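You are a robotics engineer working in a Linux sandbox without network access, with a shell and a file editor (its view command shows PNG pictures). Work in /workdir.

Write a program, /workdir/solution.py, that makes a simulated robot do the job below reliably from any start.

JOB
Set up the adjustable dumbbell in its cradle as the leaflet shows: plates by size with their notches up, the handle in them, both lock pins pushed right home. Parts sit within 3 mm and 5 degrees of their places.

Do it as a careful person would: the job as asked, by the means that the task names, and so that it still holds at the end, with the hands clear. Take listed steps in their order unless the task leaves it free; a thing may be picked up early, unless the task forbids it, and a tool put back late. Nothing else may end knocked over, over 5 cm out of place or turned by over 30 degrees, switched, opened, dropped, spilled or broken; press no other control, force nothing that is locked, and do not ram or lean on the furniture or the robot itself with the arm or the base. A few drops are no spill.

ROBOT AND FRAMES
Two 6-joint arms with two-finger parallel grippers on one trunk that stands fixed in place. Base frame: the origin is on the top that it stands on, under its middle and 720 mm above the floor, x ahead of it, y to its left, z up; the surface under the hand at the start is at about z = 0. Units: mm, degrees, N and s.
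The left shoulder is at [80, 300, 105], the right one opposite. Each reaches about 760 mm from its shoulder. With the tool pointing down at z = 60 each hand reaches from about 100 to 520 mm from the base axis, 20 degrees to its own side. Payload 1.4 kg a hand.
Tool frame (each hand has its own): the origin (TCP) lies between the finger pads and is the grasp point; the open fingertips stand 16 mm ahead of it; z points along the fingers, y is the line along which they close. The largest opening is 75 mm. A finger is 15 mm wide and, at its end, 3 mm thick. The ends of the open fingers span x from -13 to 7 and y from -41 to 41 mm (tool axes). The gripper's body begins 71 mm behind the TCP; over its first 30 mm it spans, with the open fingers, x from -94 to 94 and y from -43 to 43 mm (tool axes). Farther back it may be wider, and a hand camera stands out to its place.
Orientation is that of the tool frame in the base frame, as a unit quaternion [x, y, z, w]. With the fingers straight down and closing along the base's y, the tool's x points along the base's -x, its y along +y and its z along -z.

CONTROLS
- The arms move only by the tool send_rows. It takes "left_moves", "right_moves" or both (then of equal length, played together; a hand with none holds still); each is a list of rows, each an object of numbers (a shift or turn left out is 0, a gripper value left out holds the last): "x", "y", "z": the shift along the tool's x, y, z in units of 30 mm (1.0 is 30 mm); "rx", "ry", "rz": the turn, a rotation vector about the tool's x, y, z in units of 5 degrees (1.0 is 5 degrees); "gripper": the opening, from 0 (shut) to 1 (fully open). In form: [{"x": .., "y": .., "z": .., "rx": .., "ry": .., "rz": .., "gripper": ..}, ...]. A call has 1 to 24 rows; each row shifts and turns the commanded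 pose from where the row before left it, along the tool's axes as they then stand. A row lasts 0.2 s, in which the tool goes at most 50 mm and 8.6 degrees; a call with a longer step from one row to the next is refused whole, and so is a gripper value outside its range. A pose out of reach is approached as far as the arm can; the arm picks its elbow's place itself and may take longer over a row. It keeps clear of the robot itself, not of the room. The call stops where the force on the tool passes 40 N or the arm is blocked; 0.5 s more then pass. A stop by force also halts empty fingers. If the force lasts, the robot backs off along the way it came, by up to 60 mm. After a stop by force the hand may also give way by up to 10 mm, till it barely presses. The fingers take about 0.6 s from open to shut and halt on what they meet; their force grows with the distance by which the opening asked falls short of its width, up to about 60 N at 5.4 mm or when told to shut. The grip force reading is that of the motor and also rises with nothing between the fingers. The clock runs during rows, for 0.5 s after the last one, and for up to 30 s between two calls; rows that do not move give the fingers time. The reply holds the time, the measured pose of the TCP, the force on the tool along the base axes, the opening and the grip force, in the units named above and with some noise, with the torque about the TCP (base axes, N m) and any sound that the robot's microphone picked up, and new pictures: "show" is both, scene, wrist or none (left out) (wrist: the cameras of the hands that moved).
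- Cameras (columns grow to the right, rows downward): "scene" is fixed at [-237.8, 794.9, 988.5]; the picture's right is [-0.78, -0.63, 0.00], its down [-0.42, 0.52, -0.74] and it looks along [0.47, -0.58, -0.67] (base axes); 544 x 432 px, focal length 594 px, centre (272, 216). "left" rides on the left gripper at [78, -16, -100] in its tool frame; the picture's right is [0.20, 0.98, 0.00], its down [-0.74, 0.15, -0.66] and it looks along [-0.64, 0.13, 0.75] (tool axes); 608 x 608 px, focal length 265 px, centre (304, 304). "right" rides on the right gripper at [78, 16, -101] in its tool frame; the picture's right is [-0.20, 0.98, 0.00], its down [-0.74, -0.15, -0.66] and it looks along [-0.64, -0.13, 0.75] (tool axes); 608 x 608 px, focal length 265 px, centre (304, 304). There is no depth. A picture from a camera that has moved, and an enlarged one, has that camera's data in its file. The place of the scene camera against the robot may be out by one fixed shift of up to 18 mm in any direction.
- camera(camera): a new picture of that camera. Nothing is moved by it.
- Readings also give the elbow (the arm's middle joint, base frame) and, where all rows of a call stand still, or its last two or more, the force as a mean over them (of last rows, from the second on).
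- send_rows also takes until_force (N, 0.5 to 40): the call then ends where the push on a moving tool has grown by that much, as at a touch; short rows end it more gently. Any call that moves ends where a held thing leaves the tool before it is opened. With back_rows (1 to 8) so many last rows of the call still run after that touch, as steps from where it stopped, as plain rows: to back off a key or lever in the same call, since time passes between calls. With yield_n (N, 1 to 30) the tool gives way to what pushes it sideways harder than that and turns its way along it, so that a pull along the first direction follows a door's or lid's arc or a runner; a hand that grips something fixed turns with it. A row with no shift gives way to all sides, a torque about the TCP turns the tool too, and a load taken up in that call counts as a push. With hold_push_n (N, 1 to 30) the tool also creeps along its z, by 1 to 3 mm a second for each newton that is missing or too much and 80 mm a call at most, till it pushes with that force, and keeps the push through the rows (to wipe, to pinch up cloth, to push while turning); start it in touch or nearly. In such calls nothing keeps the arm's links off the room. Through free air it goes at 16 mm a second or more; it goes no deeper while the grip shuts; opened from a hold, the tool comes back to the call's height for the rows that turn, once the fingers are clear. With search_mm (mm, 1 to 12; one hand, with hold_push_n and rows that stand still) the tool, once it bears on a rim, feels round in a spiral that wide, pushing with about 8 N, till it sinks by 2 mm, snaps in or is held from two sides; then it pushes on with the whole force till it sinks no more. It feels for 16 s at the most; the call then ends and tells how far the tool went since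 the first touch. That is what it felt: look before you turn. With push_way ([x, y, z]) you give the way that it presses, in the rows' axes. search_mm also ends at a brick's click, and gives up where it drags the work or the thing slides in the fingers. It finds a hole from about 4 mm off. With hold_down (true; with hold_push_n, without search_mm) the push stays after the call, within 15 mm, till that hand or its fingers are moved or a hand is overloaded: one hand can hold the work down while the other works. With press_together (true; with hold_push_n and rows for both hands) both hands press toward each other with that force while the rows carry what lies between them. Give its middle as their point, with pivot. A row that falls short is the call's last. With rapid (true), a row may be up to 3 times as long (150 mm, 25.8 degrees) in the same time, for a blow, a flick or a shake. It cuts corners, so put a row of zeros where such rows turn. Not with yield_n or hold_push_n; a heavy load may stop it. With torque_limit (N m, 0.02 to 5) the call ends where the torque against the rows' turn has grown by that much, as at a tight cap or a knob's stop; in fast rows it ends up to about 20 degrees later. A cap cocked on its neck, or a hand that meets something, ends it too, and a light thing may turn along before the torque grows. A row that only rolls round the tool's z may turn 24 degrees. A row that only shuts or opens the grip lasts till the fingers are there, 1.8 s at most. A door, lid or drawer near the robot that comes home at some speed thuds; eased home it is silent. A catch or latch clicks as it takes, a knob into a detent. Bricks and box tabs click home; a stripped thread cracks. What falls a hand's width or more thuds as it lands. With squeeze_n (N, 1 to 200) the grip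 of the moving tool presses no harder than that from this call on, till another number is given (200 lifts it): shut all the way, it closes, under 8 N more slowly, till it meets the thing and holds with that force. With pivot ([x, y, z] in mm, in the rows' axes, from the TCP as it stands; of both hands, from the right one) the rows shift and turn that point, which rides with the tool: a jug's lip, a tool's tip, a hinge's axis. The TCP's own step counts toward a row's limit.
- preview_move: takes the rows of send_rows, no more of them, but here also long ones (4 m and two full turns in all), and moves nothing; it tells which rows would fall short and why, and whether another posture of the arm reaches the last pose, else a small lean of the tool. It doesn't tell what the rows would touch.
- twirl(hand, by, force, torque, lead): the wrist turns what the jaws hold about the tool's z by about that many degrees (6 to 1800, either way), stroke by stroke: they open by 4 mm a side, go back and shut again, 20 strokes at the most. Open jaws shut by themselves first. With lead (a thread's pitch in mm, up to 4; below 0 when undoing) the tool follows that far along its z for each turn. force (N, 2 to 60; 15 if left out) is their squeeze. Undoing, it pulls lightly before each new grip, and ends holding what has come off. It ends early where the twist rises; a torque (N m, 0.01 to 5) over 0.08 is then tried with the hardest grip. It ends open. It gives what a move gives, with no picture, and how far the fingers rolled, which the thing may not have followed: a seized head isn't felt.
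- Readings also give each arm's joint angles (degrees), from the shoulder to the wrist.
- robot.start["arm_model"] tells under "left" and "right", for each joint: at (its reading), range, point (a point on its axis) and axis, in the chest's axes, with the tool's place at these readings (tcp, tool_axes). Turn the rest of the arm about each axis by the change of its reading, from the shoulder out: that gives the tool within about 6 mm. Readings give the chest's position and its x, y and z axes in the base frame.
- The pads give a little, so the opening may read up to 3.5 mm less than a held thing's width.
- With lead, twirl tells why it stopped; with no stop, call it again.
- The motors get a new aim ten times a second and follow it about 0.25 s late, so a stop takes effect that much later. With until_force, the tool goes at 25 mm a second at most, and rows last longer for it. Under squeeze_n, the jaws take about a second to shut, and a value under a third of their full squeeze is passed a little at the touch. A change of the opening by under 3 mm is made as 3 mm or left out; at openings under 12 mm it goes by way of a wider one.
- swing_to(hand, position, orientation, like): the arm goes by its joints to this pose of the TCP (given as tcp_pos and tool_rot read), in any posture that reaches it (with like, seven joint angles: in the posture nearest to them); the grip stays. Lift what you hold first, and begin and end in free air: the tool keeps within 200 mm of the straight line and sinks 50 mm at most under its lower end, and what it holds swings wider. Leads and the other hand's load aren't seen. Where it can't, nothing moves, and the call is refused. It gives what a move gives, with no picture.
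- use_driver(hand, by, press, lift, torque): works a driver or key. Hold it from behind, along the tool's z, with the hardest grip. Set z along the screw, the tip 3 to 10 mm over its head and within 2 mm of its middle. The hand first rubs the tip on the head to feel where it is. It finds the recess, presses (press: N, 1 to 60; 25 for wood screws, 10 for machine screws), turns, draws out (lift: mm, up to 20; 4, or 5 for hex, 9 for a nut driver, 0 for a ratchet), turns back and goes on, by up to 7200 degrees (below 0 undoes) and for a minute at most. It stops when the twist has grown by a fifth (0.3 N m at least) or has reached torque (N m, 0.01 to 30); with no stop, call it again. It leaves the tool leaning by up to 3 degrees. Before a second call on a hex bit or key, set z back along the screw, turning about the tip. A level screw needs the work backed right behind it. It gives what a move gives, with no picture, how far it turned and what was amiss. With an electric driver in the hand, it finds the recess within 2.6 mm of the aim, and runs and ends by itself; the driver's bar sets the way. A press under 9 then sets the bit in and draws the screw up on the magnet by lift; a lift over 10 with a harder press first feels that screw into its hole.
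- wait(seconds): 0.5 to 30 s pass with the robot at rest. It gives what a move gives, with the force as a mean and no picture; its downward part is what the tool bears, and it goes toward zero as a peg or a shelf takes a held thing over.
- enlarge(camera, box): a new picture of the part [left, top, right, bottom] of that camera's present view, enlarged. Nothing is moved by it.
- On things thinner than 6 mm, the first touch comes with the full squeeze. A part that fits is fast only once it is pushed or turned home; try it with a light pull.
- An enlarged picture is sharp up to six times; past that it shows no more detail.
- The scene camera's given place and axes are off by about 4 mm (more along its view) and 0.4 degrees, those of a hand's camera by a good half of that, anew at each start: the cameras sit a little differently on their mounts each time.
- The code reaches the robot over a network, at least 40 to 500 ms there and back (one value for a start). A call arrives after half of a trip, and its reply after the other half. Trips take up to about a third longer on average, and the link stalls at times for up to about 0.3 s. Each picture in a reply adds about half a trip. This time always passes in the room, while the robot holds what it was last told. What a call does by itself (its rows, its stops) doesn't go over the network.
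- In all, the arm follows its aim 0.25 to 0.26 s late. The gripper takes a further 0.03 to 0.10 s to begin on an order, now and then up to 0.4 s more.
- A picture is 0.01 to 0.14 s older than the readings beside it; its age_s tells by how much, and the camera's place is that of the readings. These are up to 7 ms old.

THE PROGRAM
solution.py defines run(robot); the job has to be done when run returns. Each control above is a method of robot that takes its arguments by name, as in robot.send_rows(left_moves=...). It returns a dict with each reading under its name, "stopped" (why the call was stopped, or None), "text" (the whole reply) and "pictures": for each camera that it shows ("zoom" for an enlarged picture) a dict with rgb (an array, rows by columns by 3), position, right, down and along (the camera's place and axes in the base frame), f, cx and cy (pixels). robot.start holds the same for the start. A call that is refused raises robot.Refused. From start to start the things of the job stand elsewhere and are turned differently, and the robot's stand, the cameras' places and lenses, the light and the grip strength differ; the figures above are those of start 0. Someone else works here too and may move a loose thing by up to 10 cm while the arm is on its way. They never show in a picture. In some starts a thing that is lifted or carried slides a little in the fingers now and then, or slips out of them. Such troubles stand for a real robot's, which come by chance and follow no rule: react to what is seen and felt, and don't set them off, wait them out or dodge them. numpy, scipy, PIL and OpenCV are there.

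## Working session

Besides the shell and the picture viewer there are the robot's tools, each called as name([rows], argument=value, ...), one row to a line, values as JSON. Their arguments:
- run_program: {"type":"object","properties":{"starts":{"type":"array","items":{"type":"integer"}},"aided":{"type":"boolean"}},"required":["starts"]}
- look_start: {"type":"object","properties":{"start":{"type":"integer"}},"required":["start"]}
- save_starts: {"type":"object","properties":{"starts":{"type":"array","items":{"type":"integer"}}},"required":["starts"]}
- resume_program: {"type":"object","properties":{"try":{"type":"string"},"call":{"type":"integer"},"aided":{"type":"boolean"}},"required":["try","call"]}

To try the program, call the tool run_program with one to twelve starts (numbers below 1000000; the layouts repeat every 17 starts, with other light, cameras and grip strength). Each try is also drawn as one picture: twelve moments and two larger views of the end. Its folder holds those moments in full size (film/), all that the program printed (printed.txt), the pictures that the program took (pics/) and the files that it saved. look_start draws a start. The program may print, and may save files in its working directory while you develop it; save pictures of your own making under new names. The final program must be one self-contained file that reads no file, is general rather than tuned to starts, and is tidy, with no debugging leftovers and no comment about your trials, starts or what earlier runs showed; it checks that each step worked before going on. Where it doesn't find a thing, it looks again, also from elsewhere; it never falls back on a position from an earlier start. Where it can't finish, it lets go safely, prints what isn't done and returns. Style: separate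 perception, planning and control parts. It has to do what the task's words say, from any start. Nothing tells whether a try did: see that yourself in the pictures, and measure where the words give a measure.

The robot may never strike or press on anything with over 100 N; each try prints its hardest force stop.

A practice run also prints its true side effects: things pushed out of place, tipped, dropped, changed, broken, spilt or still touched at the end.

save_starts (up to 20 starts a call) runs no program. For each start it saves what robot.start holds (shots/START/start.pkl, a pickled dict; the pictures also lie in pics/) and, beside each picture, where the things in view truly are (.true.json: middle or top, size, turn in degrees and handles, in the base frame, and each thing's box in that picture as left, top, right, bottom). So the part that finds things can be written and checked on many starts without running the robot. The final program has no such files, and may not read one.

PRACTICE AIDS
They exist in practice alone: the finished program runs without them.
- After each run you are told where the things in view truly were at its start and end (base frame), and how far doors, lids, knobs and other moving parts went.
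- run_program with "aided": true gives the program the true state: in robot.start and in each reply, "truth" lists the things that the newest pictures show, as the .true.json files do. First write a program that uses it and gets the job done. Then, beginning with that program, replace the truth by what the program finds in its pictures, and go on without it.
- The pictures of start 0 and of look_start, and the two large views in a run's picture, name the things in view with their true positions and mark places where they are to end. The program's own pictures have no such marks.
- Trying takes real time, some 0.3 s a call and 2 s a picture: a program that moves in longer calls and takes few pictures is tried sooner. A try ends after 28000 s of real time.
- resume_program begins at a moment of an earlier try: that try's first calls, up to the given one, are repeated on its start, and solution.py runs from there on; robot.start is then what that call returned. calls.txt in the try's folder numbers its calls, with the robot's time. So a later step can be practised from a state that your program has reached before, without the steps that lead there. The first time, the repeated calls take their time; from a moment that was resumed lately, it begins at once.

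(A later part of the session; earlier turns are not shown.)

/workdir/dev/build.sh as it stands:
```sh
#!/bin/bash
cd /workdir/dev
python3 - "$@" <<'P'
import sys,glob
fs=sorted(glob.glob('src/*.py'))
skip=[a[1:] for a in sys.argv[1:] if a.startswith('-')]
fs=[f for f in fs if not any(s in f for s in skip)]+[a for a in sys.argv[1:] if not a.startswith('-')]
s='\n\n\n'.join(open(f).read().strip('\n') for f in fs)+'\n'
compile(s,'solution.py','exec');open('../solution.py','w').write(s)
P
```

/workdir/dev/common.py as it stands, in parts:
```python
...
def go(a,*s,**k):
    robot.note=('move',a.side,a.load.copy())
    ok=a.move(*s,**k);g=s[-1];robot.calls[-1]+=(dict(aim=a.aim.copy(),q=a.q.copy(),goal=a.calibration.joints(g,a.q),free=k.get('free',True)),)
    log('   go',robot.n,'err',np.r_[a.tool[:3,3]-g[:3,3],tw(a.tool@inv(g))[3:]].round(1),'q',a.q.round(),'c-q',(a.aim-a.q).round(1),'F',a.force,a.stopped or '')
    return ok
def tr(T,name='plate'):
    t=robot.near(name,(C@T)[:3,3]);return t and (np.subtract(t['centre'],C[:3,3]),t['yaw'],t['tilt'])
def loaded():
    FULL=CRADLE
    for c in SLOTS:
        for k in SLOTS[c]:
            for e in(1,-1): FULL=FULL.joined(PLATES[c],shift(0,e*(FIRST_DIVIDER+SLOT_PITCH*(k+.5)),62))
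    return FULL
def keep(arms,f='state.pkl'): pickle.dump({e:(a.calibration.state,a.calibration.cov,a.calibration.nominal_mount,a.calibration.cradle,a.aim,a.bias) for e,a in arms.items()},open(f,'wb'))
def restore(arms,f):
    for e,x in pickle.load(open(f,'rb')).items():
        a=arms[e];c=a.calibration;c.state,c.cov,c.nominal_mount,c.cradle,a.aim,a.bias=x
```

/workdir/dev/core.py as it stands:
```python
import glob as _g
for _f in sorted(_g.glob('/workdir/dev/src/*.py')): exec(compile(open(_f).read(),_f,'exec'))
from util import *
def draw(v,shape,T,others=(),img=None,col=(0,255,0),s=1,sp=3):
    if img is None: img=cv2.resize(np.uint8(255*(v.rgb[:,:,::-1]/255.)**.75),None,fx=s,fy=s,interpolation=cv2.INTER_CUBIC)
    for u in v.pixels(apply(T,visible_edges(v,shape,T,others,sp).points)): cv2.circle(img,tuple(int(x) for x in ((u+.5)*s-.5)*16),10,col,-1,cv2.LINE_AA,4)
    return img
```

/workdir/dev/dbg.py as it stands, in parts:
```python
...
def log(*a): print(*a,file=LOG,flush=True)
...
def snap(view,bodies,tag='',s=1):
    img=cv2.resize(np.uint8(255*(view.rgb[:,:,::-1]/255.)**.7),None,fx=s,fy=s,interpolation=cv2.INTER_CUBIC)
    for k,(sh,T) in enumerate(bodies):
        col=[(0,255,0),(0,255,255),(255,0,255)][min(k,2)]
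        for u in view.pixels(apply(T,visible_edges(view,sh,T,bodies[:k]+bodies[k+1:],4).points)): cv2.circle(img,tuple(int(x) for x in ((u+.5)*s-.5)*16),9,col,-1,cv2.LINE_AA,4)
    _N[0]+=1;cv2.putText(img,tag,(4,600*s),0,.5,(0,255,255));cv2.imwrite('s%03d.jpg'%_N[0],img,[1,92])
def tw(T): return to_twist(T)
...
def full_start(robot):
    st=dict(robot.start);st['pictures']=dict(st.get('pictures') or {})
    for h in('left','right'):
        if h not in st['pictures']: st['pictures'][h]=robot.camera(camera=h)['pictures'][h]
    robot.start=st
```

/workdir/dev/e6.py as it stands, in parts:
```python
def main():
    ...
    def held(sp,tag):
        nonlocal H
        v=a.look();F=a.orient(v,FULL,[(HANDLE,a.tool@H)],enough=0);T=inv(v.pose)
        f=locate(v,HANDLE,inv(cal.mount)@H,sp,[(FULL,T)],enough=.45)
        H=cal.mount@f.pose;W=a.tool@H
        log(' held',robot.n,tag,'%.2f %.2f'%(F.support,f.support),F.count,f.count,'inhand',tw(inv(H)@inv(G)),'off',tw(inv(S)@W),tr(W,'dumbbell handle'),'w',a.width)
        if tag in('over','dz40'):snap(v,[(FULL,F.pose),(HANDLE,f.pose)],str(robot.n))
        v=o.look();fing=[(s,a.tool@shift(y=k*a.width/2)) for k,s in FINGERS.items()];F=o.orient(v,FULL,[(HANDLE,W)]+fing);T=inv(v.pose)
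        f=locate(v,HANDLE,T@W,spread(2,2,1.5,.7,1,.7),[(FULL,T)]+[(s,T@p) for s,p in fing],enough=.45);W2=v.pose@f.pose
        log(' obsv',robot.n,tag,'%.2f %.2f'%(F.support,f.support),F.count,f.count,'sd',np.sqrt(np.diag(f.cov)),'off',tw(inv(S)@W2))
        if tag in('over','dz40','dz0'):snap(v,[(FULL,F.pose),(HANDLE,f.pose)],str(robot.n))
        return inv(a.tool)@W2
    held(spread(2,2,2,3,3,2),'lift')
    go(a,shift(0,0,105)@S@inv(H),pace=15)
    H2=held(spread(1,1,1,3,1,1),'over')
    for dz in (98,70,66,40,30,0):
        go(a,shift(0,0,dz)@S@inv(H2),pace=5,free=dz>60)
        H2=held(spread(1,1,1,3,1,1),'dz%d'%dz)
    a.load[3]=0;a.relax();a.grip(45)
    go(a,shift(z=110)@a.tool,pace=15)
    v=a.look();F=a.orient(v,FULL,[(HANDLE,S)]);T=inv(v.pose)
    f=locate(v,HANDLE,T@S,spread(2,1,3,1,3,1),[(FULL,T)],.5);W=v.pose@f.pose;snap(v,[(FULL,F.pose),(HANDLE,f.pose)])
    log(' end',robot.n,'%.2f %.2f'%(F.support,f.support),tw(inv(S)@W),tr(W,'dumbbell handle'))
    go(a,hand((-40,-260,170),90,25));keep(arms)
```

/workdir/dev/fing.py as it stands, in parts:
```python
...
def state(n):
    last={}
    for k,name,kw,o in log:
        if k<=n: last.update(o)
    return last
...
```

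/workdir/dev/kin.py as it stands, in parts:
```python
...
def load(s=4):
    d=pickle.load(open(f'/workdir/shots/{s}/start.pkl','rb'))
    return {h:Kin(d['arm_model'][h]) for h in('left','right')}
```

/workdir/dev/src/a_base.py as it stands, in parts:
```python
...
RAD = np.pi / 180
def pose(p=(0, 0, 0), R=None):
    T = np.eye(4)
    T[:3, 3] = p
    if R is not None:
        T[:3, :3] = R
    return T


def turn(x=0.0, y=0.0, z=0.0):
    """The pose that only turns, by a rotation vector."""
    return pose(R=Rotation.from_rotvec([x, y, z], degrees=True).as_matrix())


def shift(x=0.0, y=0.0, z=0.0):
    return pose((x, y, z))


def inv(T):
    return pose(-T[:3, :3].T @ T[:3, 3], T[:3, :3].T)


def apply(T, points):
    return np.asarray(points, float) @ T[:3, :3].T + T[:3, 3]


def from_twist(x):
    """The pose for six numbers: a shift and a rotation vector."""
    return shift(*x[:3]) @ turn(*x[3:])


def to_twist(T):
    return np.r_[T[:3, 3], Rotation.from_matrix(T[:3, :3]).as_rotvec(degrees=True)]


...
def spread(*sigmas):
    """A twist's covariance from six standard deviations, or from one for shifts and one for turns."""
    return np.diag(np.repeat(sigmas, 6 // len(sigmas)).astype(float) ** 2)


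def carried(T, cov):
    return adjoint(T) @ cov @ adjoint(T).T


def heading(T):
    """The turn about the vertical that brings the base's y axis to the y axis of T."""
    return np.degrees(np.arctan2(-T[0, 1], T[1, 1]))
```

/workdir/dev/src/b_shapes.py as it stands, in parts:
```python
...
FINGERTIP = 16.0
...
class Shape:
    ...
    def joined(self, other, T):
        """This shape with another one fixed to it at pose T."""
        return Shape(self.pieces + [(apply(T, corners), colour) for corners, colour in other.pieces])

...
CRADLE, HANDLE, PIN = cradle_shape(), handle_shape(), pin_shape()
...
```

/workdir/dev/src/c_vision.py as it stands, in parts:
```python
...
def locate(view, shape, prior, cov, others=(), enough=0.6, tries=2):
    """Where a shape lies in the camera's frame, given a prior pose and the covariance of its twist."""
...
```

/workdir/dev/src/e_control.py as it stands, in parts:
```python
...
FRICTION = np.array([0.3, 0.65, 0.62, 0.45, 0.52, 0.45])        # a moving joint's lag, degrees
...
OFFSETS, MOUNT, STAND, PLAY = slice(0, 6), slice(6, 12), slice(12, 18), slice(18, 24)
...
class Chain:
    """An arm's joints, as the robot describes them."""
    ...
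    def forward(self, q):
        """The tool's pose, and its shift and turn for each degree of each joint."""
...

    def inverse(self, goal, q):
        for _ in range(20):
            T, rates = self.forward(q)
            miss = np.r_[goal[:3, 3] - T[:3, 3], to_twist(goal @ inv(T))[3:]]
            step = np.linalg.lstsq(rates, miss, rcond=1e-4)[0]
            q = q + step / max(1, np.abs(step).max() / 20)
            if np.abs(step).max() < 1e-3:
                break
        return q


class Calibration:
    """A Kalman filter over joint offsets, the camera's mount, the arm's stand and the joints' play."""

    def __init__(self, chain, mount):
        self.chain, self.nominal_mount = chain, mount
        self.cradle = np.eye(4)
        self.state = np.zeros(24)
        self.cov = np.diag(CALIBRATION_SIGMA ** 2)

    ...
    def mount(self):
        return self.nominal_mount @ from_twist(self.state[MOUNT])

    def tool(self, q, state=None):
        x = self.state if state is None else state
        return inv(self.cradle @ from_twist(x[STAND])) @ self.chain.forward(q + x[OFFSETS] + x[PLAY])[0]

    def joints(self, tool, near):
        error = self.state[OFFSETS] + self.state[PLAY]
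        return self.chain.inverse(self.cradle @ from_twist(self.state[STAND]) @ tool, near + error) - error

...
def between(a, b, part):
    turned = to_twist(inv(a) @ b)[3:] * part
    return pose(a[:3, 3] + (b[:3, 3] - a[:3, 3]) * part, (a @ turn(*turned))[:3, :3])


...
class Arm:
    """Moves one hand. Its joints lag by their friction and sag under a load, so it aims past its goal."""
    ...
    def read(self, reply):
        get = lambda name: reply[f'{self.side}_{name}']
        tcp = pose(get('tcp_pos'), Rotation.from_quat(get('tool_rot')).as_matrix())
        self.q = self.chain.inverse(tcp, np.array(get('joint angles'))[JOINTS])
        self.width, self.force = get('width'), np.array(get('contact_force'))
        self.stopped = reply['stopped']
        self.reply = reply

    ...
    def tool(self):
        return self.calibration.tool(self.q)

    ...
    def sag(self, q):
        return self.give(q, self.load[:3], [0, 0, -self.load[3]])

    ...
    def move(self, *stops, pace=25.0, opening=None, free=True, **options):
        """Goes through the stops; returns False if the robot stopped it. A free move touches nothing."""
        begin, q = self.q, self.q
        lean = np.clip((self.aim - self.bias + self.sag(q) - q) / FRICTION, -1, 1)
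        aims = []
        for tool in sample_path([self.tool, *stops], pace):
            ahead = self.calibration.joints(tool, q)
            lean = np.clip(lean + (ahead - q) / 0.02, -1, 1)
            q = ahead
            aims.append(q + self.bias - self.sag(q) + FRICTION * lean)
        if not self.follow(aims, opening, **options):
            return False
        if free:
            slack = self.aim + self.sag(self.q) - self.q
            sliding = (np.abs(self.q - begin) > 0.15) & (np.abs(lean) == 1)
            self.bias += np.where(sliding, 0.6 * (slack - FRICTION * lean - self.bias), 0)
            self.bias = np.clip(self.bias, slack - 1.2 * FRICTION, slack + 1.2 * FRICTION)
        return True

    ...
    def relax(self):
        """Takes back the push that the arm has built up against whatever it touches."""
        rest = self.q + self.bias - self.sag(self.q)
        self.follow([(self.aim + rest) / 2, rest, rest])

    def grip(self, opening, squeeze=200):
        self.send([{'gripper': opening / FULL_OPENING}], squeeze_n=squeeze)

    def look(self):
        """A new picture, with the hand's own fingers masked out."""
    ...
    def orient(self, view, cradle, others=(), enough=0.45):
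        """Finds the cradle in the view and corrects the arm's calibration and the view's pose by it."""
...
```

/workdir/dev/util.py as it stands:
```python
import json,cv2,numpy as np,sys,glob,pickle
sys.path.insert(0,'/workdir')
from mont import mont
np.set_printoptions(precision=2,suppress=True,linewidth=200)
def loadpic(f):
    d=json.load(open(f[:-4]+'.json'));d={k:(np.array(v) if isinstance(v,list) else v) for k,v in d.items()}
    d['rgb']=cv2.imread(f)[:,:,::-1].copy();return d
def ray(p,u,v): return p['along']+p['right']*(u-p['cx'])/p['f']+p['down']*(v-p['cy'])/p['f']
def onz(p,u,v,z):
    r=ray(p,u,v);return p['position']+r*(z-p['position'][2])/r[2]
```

```bash
cd /workdir/dev; export OMP_NUM_THREADS=1 OPENBLAS_NUM_THREADS=1; cat > reach.py <<'E'
from core import *
DOWN=pose(R=np.diag([-1.,1,-1]))
def hand(p,yaw=0,pitch=0,tilt=0): return shift(*p)@turn(y=-tilt)@turn(z=yaw)@turn(y=-pitch)@DOWN@shift(z=-FINGERTIP)
st=pickle.load(open('../shots/0/start.pkl','rb'));K={e:Chain(st['arm_model'][h],shift(z=105)) for e,h in((1,'left'),(-1,'right'))}
def sol(e,p,yaw,pitch,tilt):
    k=K[e];q=k.at.copy();T0=k.forward(q)[0];T=hand(p,yaw,pitch,tilt)
    for s in(.25,.5,.75,1): q=k.inverse(between(T0,T,s),q)
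    m=np.minimum(q-k.limits[:,0],k.limits[:,1]-q);err=np.linalg.norm(k.forward(q)[0][:3,3]-T[:3,3])
    return q,m.min() if err<.1 else -99,m.argmin()
if __name__=='__main__':
  for e in(1,-1):
    for flip,pitch in((1,20),(1,30),(1,38),(-1,0),(-1,-15),(-1,-30)):
        yaw=-90*e*flip
        for y0 in(-20,-120):
            s=''
            for name,p in(('pick',(230,y0+e*335,9)),('lift',(230,y0+e*335,70)),('pre',(350,y0+e*280,33)),('in',(350,y0+e*180,33))):
                s+=' %s '%name+' '.join('%3d/%d'%sol(e,p,yaw,pitch,t)[1:] for t in(-20,0,20,35))
            print(e,flip,'%3d %4d'%(pitch,y0),s)
E
python3 reach.py
```

```text
1 1  20  -20  pick  16/3  15/5   8/5  -1/5 lift   1/3  12/3   8/5  -1/5 pre   7/3  30/3  32/5  23/2 in  12/3  36/3  42/2  27/2
1 1  20 -120  pick  24/3  32/2  17/2   7/2 lift   9/3  23/3  31/2  21/2 pre  12/3  36/3  42/2  27/2 in  14/3  38/3  54/2  41/2
1 1  30  -20  pick  11/5   3/5  -9/5 -27/5 lift  -1/3   3/5  -9/5 -27/5 pre   6/3  25/5  24/5  23/2 in  15/3  39/3  38/2  23/2
1 1  30 -120  pick  24/3  30/2  15/2   4/2 lift   9/3  23/3  28/2  18/2 pre  15/3  39/3  38/2  23/2 in  22/3  47/3  47/2  34/2
1 1  38  -20  pick   4/5  -6/5 -23/5 -44/5 lift  -3/3  -6/5 -23/5 -44/5 pre   5/3  18/5  16/5  15/5 in  18/3  42/3  36/2  21/2
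1 1  38 -120  pick  23/3  29/2  14/2   3/2 lift   8/3  21/3  27/2  17/2 pre  18/3  42/3  36/2  21/2 in  29/3  53/3  42/2  29/2
1 -1   0  -20  pick  20/3  33/2  18/2   8/2 lift   5/3  17/3  28/3  22/2 pre   7/3  28/5  28/5  23/2 in   6/3   9/5   6/5   4/5
1 -1   0 -120  pick  18/5  14/5   8/5   0/5 lift   5/3  14/5   8/5   0/5 pre   6/3   9/5   6/5   4/5 in   0/5  -6/5 -10/5 -12/5
1 -1 -15  -20  pick  19/3  32/3  23/2  14/2 lift   5/3  16/3  25/3  26/2 pre   9/3  31/3  39/2  24/2 in  13/3  17/5  16/5  16/5
1 -1 -15 -120  pick  23/3  28/2  13/2   3/2 lift   8/3  20/3  27/2  17/2 pre  13/3  17/5  16/5  16/5 in   4/5   0/5  -2/5  -2/5
1 -1 -30  -20  pick  17/3  28/3  30/2  23/2 lift   3/3  13/3  20/3  24/3 pre   9/3  29/3  42/2  30/2 in  19/3  25/5  25/5  21/2
1 -1 -30 -120  pick  26/3  27/2  13/2   4/2 lift  10/3  21/3  25/2  16/2 pre  19/3  25/5  25/5  21/2 in   7/5   4/5   3/5   5/5
-1 1  20  -20  pick  10/5   2/5 -10/5 -26/5 lift   0/3   2/5 -10/5 -26/5 pre   5/3  23/5  22/5  22/5 in  10/3  34/3  40/2  24/2
-1 1  20 -120  pick  -6/5 -19/5 -36/5 -52/5 lift  -6/5 -19/5 -36/5 -52/5 pre   0/3   4/5  -1/5  -5/5 in   5/3  23/5  22/5  22/5
-1 1  30  -20  pick   3/5  -8/5 -25/5 -45/5 lift  -3/3  -8/5 -25/5 -45/5 pre   3/3  16/5  13/5  11/5 in  12/3  35/3  37/2  22/2
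-1 1  30 -120  pick -11/5 -26/5 -45/5 -62/5 lift -11/5 -26/5 -45/5 -62/5 pre  -6/3  -3/5 -11/5 -18/5 in   3/3  16/5  13/5  11/5
-1 1  38  -20  pick  -2/5 -16/5 -36/5 -56/5 lift  -7/3 -16/5 -36/5 -56/5 pre   0/3   9/5   4/5   0/5 in  13/3  33/5  34/5  21/2
-1 1  38 -120  pick -15/5 -32/5 -51/5 -69/5 lift -15/5 -32/5 -51/5 -69/5 pre -10/3  -9/5 -20/5 -30/5 in   0/3   9/5   4/5   0/5
-1 -1   0  -20  pick  20/3  34/3  22/2  13/2 lift   6/3  19/3  29/3  26/2 pre   7/3  29/3  38/5  24/2 in   7/3  17/5  14/5  14/5
-1 -1   0 -120  pick  21/3  35/3  37/2  30/2 lift   7/3  21/3  32/3  39/3 pre   5/3  28/3  47/2  33/2 in   7/3  29/3  38/5  24/2
-1 -1 -15  -20  pick  18/3  30/3  29/2  22/2 lift   4/3  15/3  24/3  29/3 pre   7/3  28/3  42/2  28/2 in  12/3  25/5  25/5  22/2
-1 -1 -15 -120  pick  13/3  26/3  36/3  41/3 lift   0/3  12/3  21/3  26/3 pre   0/3  21/3  42/3  43/2 in   7/3  28/3  42/2  28/2
-1 -1 -30  -20  pick  14/3  25/3  34/3  32/2 lift   0/3  10/3  18/3  21/3 pre   5/3  25/3  45/3  36/2 in  15/3  34/5  35/5  23/2
-1 -1 -30 -120  pick   4/3  15/3  22/3  25/3 lift  -7/3   2/3   9/3  12/3 pre  -4/3  13/3  30/3  42/3 in   5/3  25/3  45/3  36/2
```

```bash
cd /workdir/dev; python3 - <<'E'
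s=open('e6.py').read()
a=s.index("    for dz in (98,70");b=s.index("    a.load[3]=0;a.relax()")
s=s[:a]+'''    def servo(dz,tx,ty,n=4):
        nonlocal H2
        for i in range(n):
            go(a,shift(0,0,dz+n-1-i)@S@inv(H2),pace=6)
            H2=held(spread(1,1,1,3,1,1),'dz%d'%dz);d=tw(inv(S)@a.tool@H2)
            if abs(d[0])+abs(d[5])*RAD*160<tx and abs(d[1])<ty: return
    servo(98,4,2);servo(64,1.8,2)
    for i in range(4):
        servo(28,3,.7)
        go(a,shift(0,0,10)@S@inv(H2),pace=5,free=False);H2=held(spread(1,1,1,3,1,1),'down')
        if (a.tool@H2)[2,3]<62+14: break
    go(a,shift(0,0,-4)@S@inv(H2),pace=5,free=False);H2=held(spread(1,1,1,3,1,1),'dz0')
'''+s[b:]
s=s.replace("go(a,hand((-40,-260,170),90,25));keep(arms)","go(a,hand((-20,-150,160),45,25,10),hand((-40,-280,150),0,20));go(o,hand((-40,280,150),0,20));keep(arms)")
s=s.replace("        log(' held'","        if 0:log(' held'").replace("'sd',np.sqrt(np.diag(f.cov)),'off',tw(inv(S)@W2))","'off',tw(inv(S)@W2),tr(W2,'dumbbell handle'))")
open('e6.py','w').write(s)
E
./build.sh dbg.py common.py e6.py
```

```text
(no output)
```

resume_program(try="008_start4", call=234, aided=true)

```text
start 4: the program ran to its end; ended at 492 s after 57 calls; force stops 0; side effects: none; picture: runs/011_start4/film.png
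truly, at the start (base frame, mm): large weight plate middle [455.0, 312.0, 57.0], turned -90.0 degrees; large weight plate middle [455.0, 198.0, 57.0], turned -90.0 degrees; medium weight plate middle [455.0, 350.0, 51.0], turned -90.0 degrees; medium weight plate middle [455.0, 236.0, 51.0], turned -90.0 degrees; small weight plate middle [455.0, 160.0, 45.0], turned -90.0 degrees; small weight plate middle [455.0, 274.0, 45.0], turned -90.0 degrees; lock pin middle [230.0, 268.0, 12.0], turned -1.0 degrees; large weight plate middle [455.0, -390.0, 57.0], turned -90.0 degrees; large weight plate middle [455.0, -276.0, 57.0], turned -90.0 degrees; medium weight plate middle [455.0, -238.0, 51.0], turned -90.0 degrees; medium weight plate middle [455.0, -352.0, 51.0], turned -90.0 degrees; small weight plate middle [455.0, -200.0, 45.0], turned -90.0 degrees; small weight plate middle [455.0, -314.0, 45.0], turned -90.0 degrees; lock pin middle [230.0, -308.0, 12.0], turned -179.0 degrees; dumbbell handle middle [202.0, -42.0, 40.0], turned -92.0 degrees; steel handle weight middle [230.0, 495.0, 50.0], turned -90.0 degrees
truly, at the end (base frame, mm): large weight plate middle [350.0, 64.0, 62.0], turned -90.0 degrees; large weight plate middle [350.0, 78.0, 62.0], turned -90.0 degrees; medium weight plate middle [350.0, 91.0, 62.0], turned -90.0 degrees; medium weight plate middle [350.0, 105.0, 62.0], turned -90.0 degrees; small weight plate middle [351.0, 133.0, 62.0], turned -90.0 degrees; small weight plate middle [351.0, 119.0, 62.0], turned -90.0 degrees; lock pin middle [230.0, 268.0, 12.0], turned -1.0 degrees; large weight plate middle [351.0, -104.0, 62.0], turned -90.0 degrees; large weight plate middle [351.0, -117.0, 62.0], turned -90.0 degrees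; medium weight plate middle [350.0, -145.0, 62.0], turned -90.0 degrees; medium weight plate middle [351.0, -132.0, 62.0], turned -90.0 degrees; small weight plate middle [350.0, -172.0, 62.0], turned -90.0 degrees; small weight plate middle [350.0, -159.0, 62.0], turned -90.0 degrees; lock pin middle [230.0, -308.0, 12.0], turned -179.0 degrees; dumbbell handle middle [350.0, -20.0, 62.0], turned -90.0 degrees; steel handle weight middle [230.0, 540.0, 50.0], turned -90.0 degrees
```

```bash
cd /workdir/runs/011_start4; sed 's/array//g' log.txt | cut -c1-200 | tail -n +22; tail -1 calls.txt
```

```text
   go 22 err [ 1.2 -1.5  1.3  0.1 -0.   0.1] q [ 68.   3.  91.  75. 100. -25.] c-q [ 0.5 -0.3 -1.7  0.1  1.9  0.3] F [ 0.2 -0.2 -7.2] 
 obsv 24 lift 0.62 0.58 1745 153 off [-149.22  -20.47  110.95    0.18   -0.56   -1.81] (([-149.,  -20.,  173.]), -92.0, 0)
   go 25 err [-2.1  1.2  1.5 -0.2 -0.1 -0.6] q [ 50.  25.  65.  77.  95. -45.] c-q [-0.1 -1.1 -1.2 -1.1  1.3 -0.8] F [-0.8 -1.3 -7. ] 
 obsv 27 over 0.64 0.62 1185 219 off [ -5.92   1.27 104.4   -0.31   0.57  -0.03] (([ -6.,   2., 167.]), -90.0, 1)
   go 28 err [ 0.1  0.3  0.7 -0.   0.   0.1] q [ 49.  25.  66.  76.  95. -46.] c-q [-0.  -2.5  0.2 -2.1  2.5 -0.6] F [-0.2  1.5 -4.4] 
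 obsv 30 dz98 0.65 0.61 1173 222 off [ -1.64   0.99 100.46  -0.1    0.49   0.2 ] (([ -1.,   2., 163.]), -90.0, 1)
   go 31 err [ 0.8  0.5 -2.9 -0.1  0.3  0.1] q [ 49.  23.  77.  67.  95. -46.] c-q [ 0.1 -2.7 -0.1 -1.8  2.7 -0.5] F [ 0.5  2.5 -5.1] 
 obsv 33 dz64 0.67 0.56 1094 221 off [-0.87  1.08 62.46  0.15  0.9   0.01] (([ -1.,   2., 125.]), -90.0, 1)
   go 34 err [-0.4  2.1 -0.7  0.2  0.1  0.3] q [ 50.  23.  85.  59.  96. -46.] c-q [ 0.5 -2.7  0.1 -1.8  2.8 -0.4] F [ 2.1  1.3 -4.8] 
 obsv 36 dz28 0.65 0.46 1075 217 off [ 0.45  1.87 29.03  0.67  0.28  0.32] (([ 0.,  1., 93.]), -90.0, 0)
   go 37 err [ 2.3  1.   0.8  0.1 -0.6  0.3] q [ 50.  23.  85.  59.  97. -46.] c-q [ 0.6 -2.6 -1.1 -0.5  2.5  0.8] F [ 0.7 -0.5 -7.6] 
 obsv 39 dz28 0.65 0.45 1070 193 off [ 0.36  1.44 29.88  0.05 -0.36  0.22] (([ 0.,  1., 94.]), -90.0, 1)
   go 40 err [ 2.8 -0.2  1.2  0.2 -0.6  0. ] q [ 50.  23.  85.  58.  97. -46.] c-q [ 0.2 -2.3  0.1 -0.   1.3  1. ] F [ 2.2  1.7 -4.3] 
 obsv 42 dz28 0.66 0.49 1087 192 off [-0.09  0.8  29.31  0.02 -0.41 -0.03] (([ 0.,  1., 93.]), -90.0, 1)
   go 43 err [ 1.2 -0.1 -0.1 -0.  -0.2  0.1] q [ 50.  23.  85.  58.  96. -46.] c-q [ 0.2 -1.3  0.1  0.1  1.3  0.2] F [ 1.3  1.  -5.1] 
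 obsv 45 dz28 0.64 0.50 1103 215 off [ 0.04 -0.04 27.8   0.02 -0.14  0.08] (([ 0.,  0., 91.]), -90.0, 1)
   go 46 err [ 1.  -0.4  2.7  0.4 -0.5  0. ] q [ 50.  23.  89.  54.  96. -46.] c-q [ 0.2 -0.7 -0.2 -0.5  1.2  1.2] F [ 0.8  0.1 -3.5] 
 obsv 48 down 0.56 0.44 1235 168 off [ 0.2  -0.51 11.11  0.49 -0.41  0.1 ] (([ 0.,  0., 75.]), -90.0, 1)
   go 49 err [ 1.7 -0.6  3.3  0.  -0.9  0.1] q [ 50.  24.  91.  51.  97. -46.] c-q [ 0.7 -0.8 -0.1 -0.5  1.8  1.4] F [ 1.2 -0.5 -4. ] 
 obsv 51 dz0 0.55 0.35 1286 158 off [ 0.79  0.41 -1.39  0.22 -0.7   0.37] (([ 0.,  0., 63.]), -90.0, 1)
   go 54 err [-1.7 -3.1 -1.4 -0.9  1.1 -0.1] q [ 50.  25.  64.  78.  97. -46.] c-q [ 0.3 -0.1  0.9 -0.5  0.1  0.6] F [-0.7 -1.6 -1.2] 
 end 55 0.49 0.54 [ 1.24  0.55 -1.28  0.18 -0.53  0.08] (([ 0.,  0., 62.]), -90.0, 0)
   go 56 err [-0.7  2.9 -5.5  0.4  1.  -0.3] q [  0. -12. 108.  67.  89.  -3.] c-q [-0.2 -0.5 -0.1  0.3  0.8  0.7] F [-0.7 -0.3 -0.5] 
   go 57 err [-33.3  -3.2  14.5   2.3   6.5  -2.8] q [ 11. -11. 101.  79.  92.   8.] c-q [-15.1   1.8  -5.6   4.3  -8.9 -16. ] F [ 0.8 -0.6  0.8] 
291 492.3 s send_rows
```

```bash
cd /workdir/dev; python3 - <<'E'
from core import *
for run,n in(('011_start4',57),('010_start4',50)):
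    c,st=pickle.load(open(f'../runs/{run}/calls.pkl','rb'))
    o=c[n-1][3];print({k:v for k,v in o.items() if k!='truth'})
c,st=pickle.load(open(f'../runs/011_start4/calls.pkl','rb'))
K=Chain(st['arm_model']['left'],shift(z=105));aim=[x for x in c if len(x)>5 and x[4][1]=='left'][-2][5]['aim'];T=K.forward(aim)[0]
for row in c[56][2]['left_moves']:
    T=T@from_twist([row['x']*30,row['y']*30,row['z']*30,row['rx']*5,row['ry']*5,row['rz']*5]);aim=K.inverse(T,aim);print(aim.round(),T[:3,3].round())
E
```

```text
{'stopped': None, 'time': 492.3, 'left_tcp_pos': [273.7, 257.8, 179.9], 'left_tool_rot': [0.027, 0.995, 0.002, 0.095], 'left_contact_force': [0.8, -0.6, 0.8], 'left_wrist_torque': [0.01, -0.01, 0.0], 'left_width': 75.0, 'left_gripper_force': 0.1, 'left_joint angles': [11.2, -10.7, 0.0, 100.8, 79.2, 92.1, 7.8], 'left_elbow': [30.9, 305.8, 363.8], 'right_tcp_pos': [302.8, -299.7, 157.2], 'right_tool_rot': [-0.031, 0.988, 0.001, 0.149], 'right_contact_force': [-0.7, 0.3, -1.2], 'right_wrist_torque': [0.04, -0.01, 0.01], 'right_width': 44.9, 'right_gripper_force': 0.2, 'right_joint angles': [0.2, -12.2, 0.0, 107.5, 67.5, 89.4, -3.3], 'right_elbow': [24.1, -299.9, 362.9], "left joints allow a turn about the tool's z of": [140.0, -110.0], 'chest position': [0.2, -0.1, 104.9], 'chest axes': [[1.0, 0.0, 0.0], [0.0, 1.0, 0.0], [0.0, 0.0, 1.0]]}
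{'stopped': None, 'time': 476.2, 'left_tcp_pos': [342.5, 166.9, 221.0], 'left_tool_rot': [0.654, 0.71, -0.189, 0.179], 'left_contact_force': [-0.4, -0.1, -0.6], 'left_wrist_torque': [0.0, 0.01, 0.05], 'left_width': 75.0, 'left_gripper_force': 0.0, 'left_joint angles': [17.1, 6.6, 0.0, 75.7, 87.6, 61.4, -65.6], 'left_elbow': [107.9, 285.0, 367.0], 'right_tcp_pos': [315.8, -255.8, 179.0], 'right_tool_rot': [0.713, -0.671, -0.143, -0.144], 'right_contact_force': [-2.0, 0.8, -1.9], 'right_wrist_torque': [-0.03, 0.01, 0.01], 'right_width': 44.9, 'right_gripper_force': 0.1, 'right_joint angles': [4.1, -2.7, 0.0, 94.1, 87.4, 66.6, -89.1], 'right_elbow': [67.0, -299.2, 368.8], 'right hand out of reach, approached as far as the arm can': 'row 11 (row 11: joint 4 at its end (1 is at the shoulder); short by 5.0 mm and 1.0 degrees)', "right joints allow a turn about the tool's z of": [220.0, -20.0], 'chest position': [0.2, -0.1, 104.9], 'chest axes': [[1.0, 0.0, 0.0], [0.0, 1.0, 0.0], [0.0, 0.0, 1.0]]}
[  5.   7.  68. 100.  54. -80.] [340. 215. 253.]
[  4.   6.  70.  98.  55. -75.] [337. 220. 249.]
[  4.   4.  73.  96.  57. -71.] [334. 225. 246.]
[  3.   3.  75.  94.  58. -67.] [331. 230. 243.]
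[  3.   1.  77.  92.  59. -63.] [328. 235. 239.]
[  2.  -0.  79.  91.  61. -58.] [326. 240. 236.]
[  2.  -1.  81.  89.  62. -54.] [323. 245. 233.]
[  2.  -2.  83.  88.  64. -50.] [319. 250. 230.]
[  1.  -3.  84.  87.  66. -46.] [316. 255. 227.]
[  1.  -4.  86.  86.  67. -42.] [313. 260. 224.]
[  0.  -5.  87.  85.  69. -39.] [310. 265. 221.]
[ -0.  -6.  88.  84.  71. -35.] [307. 270. 218.]
[ -1.  -7.  90.  84.  73. -31.] [304. 275. 215.]
[ -1.  -7.  91.  83.  74. -27.] [300. 279. 212.]
[ -2.  -8.  92.  83.  76. -23.] [297. 284. 209.]
[ -2.  -8.  93.  83.  78. -20.] [294. 288. 206.]
[ -3.  -8.  94.  83.  80. -16.] [290. 293. 204.]
[ -3.  -9.  94.  83.  81. -12.] [287. 297. 201.]
[ -4.  -9.  95.  83.  82. -10.] [282. 300. 199.]
[-4. -9. 95. 84. 83. -9.] [280. 301. 198.]
[-4. -9. 95. 84. 83. -8.] [279. 302. 198.]
```

```bash
cd /workdir/dev; python3 - <<'E'
s=open('src/e_control.py').read()
a=s.index("    def inverse(self");b=s.index("class Calibration")
s=s[:a]+'''    def inverse(self, goal, q, limits=None):
        """Joint angles for a pose; at a limit the tool's position counts for more than its turn."""
        low, high = (-np.inf, np.inf) if limits is None else limits.T
        weight = np.repeat([1, 0.4], 3)
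        for _ in range(30):
            T, rates = self.forward(q)
            miss = weight * np.r_[goal[:3, 3] - T[:3, 3], to_twist(goal @ inv(T))[3:]]
            rates = weight[:, None] * rates
            wish = np.linalg.lstsq(rates, miss, rcond=1e-5)[0]
            step = np.clip(q + wish, low, high) - q
            free = np.abs(step - wish) < 1e-9
            step[free] = np.linalg.lstsq(rates[:, free], miss - rates[:, ~free] @ step[~free], rcond=1e-5)[0]
            q = np.clip(q + step / max(1, np.abs(step).max() / 20), low, high)
            if np.abs(step).max() < 1e-3:
                break
        return q


'''+s[b:]
s=s.replace("        return self.chain.inverse(self.cradle @ from_twist(self.state[STAND]) @ tool, near + error) - error",
"        limits = self.chain.limits + [2.5, -2.5] + error[:, None]\n        return self.chain.inverse(self.cradle @ from_twist(self.state[STAND]) @ tool, near + error, limits) - error")
s=s.replace("            aims.append(q + self.bias - self.sag(q) + FRICTION * lean)","            aims.append(np.clip(q + self.bias - self.sag(q) + FRICTION * lean, *(self.chain.limits + [1, -1]).T))")
s=s.replace("        self.stopped = reply['stopped']","        self.stopped = reply['stopped'] or f'{self.side} hand out of reach' in reply['text']")
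open('src/e_control.py','w').write(s)
E
cat > e7.py <<'E'
def main():
    global C
    full_start(robot)
    y0=-20;C=shift(350,y0,0)
    arms={1:Arm(robot,'left'),-1:Arm(robot,'right')};FULL=loaded().joined(HANDLE,shift(z=62))
    restore(arms,'/workdir/runs/011_start4/state.pkl');arms[1].aim=arms[1].q.copy();arms[1].bias[:]=0
    for e,a in arms.items():
        cal=a.calibration
        E=turn(z=0 if e==1 else 180)
        P=shift(-120,e*325,12)@E
        if e==1: G=hand((0,10,0),-90,22)@shift(z=4)
        else: G=hand((0,12,0),90,-28)@shift(z=4)
        go(a,shift(z=110)@P@G,opening=50)
        for dz in(50,25,0):
            v=a.look();F=a.orient(v,FULL);T=inv(v.pose)
            f=locate(v,PIN,T@P,carried(inv(P),v.doubt)+spread(2,3,.5,.5,.1,2),[],.5);P=v.pose@f.pose
            log(' pin',robot.n,'%.2f %.2f'%(F.support,f.support),f.count,tw(inv(E)@P),tr(P,'lock pin'))
            if dz!=25:snap(v,[(FULL,F.pose),(PIN,f.pose)])
            P=shift(*P[:3,3])@turn(z=heading(P))
            go(a,shift(z=dz)@P@G,pace=12)
        a.grip(0);H=inv(a.tool)@P;log('w',a.width)
        go(a,shift(z=40)@P@G,pace=8)
        S=E@shift(0,157.9,36)
        def held(sp,tag,zoom=False):
            nonlocal H
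            v=a.look();F=a.orient(v,FULL,[(PIN,a.tool@H)]);T=inv(v.pose)
            f=locate(v,PIN,inv(cal.mount)@H,sp,[(FULL,T)],enough=.45)
            H=cal.mount@f.pose;W=a.tool@H;D=inv(S)@W
            t=tr(W,'lock pin');t=t and (apply(inv(S),t[0]),t[1],t[2])
            log(' held',robot.n,tag,'%.2f %.2f'%(F.support,f.support),F.count,f.count,'inhand',tw(inv(H)@inv(G)),'sd',np.sqrt(np.diag(f.cov)),'tip',apply(D,[0,-96,0]),'mid',apply(D,[0,-37,0]),t,'w',a.width)
            if zoom:snap(v,[(FULL,F.pose),(PIN,f.pose)],str(robot.n))
            return apply(D,[0,-96,0])
        held(spread(1.5,2,2,2,.1,1.5),'lift',True)
        go(a,S@shift(-60,135,20)@inv(H),S@shift(0,125,0)@inv(H),pace=15)
        held(spread(.5,.5,.5,1,.1,.5),'pre')
        for dy in(108,105,103):
            go(a,S@shift(0,dy,0)@inv(H),pace=5);d=held(spread(.5,.5,.5,1,.1,.5),'servo',dy==103)
        for dy in(85,60,40 if e==1 else 25):
            go(a,S@shift(0,dy,0)@inv(H),pace=5,free=False);d=held(spread(.5,.5,.5,1,.1,.5),'in',dy==60)
        a.relax();a.grip(40);go(a,shift(0,e*25,25)@a.tool,pace=8)
        v=a.look();F=a.orient(v,FULL);snap(v,[(FULL,F.pose)]);log(tr(S,'lock pin'))
        go(a,hand((0,e*260,120),-60*e,25))
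    keep(arms)
E
./build.sh dbg.py common.py e7.py
```

```text
(no output)
```

resume_program(try="011_start4", call=291, aided=true)

```text
start 4: the program ran to its end; ended at 606 s after 61 calls; force stops 0; side effects: none; picture: runs/012_start4/film.png
truly, at the start (base frame, mm): large weight plate middle [455.0, 312.0, 57.0], turned -90.0 degrees; large weight plate middle [455.0, 198.0, 57.0], turned -90.0 degrees; medium weight plate middle [455.0, 350.0, 51.0], turned -90.0 degrees; medium weight plate middle [455.0, 236.0, 51.0], turned -90.0 degrees; small weight plate middle [455.0, 160.0, 45.0], turned -90.0 degrees; small weight plate middle [455.0, 274.0, 45.0], turned -90.0 degrees; lock pin middle [230.0, 268.0, 12.0], turned -1.0 degrees; large weight plate middle [455.0, -390.0, 57.0], turned -90.0 degrees; large weight plate middle [455.0, -276.0, 57.0], turned -90.0 degrees; medium weight plate middle [455.0, -238.0, 51.0], turned -90.0 degrees; medium weight plate middle [455.0, -352.0, 51.0], turned -90.0 degrees; small weight plate middle [455.0, -200.0, 45.0], turned -90.0 degrees; small weight plate middle [455.0, -314.0, 45.0], turned -90.0 degrees; lock pin middle [230.0, -308.0, 12.0], turned -179.0 degrees; dumbbell handle middle [202.0, -42.0, 40.0], turned -92.0 degrees; steel handle weight middle [230.0, 495.0, 50.0], turned -90.0 degrees
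truly, at the end (base frame, mm): large weight plate middle [350.0, 64.0, 62.0], turned -90.0 degrees; large weight plate middle [350.0, 78.0, 62.0], turned -90.0 degrees; medium weight plate middle [350.0, 91.0, 62.0], turned -90.0 degrees; medium weight plate middle [350.0, 105.0, 62.0], turned -90.0 degrees; small weight plate middle [351.0, 132.0, 62.0], turned -90.0 degrees; small weight plate middle [351.0, 119.0, 62.0], turned -90.0 degrees; lock pin middle [346.0, 196.0, 19.0], turned 28.0 degrees; large weight plate middle [351.0, -104.0, 62.0], turned -90.0 degrees; large weight plate middle [351.0, -117.0, 62.0], turned -90.0 degrees; medium weight plate middle [350.0, -145.0, 62.0], turned -90.0 degrees; medium weight plate middle [351.0, -132.0, 62.0], turned -90.0 degrees; small weight plate middle [350.0, -173.0, 62.0], turned -90.0 degrees; small weight plate middle [350.0, -159.0, 62.0], turned -90.0 degrees; lock pin middle [349.0, -174.0, 35.0], turned 20.0 degrees; dumbbell handle middle [350.0, -20.0, 62.0], turned -90.0 degrees; steel handle weight middle [230.0, 495.0, 50.0], turned -90.0 degrees
```

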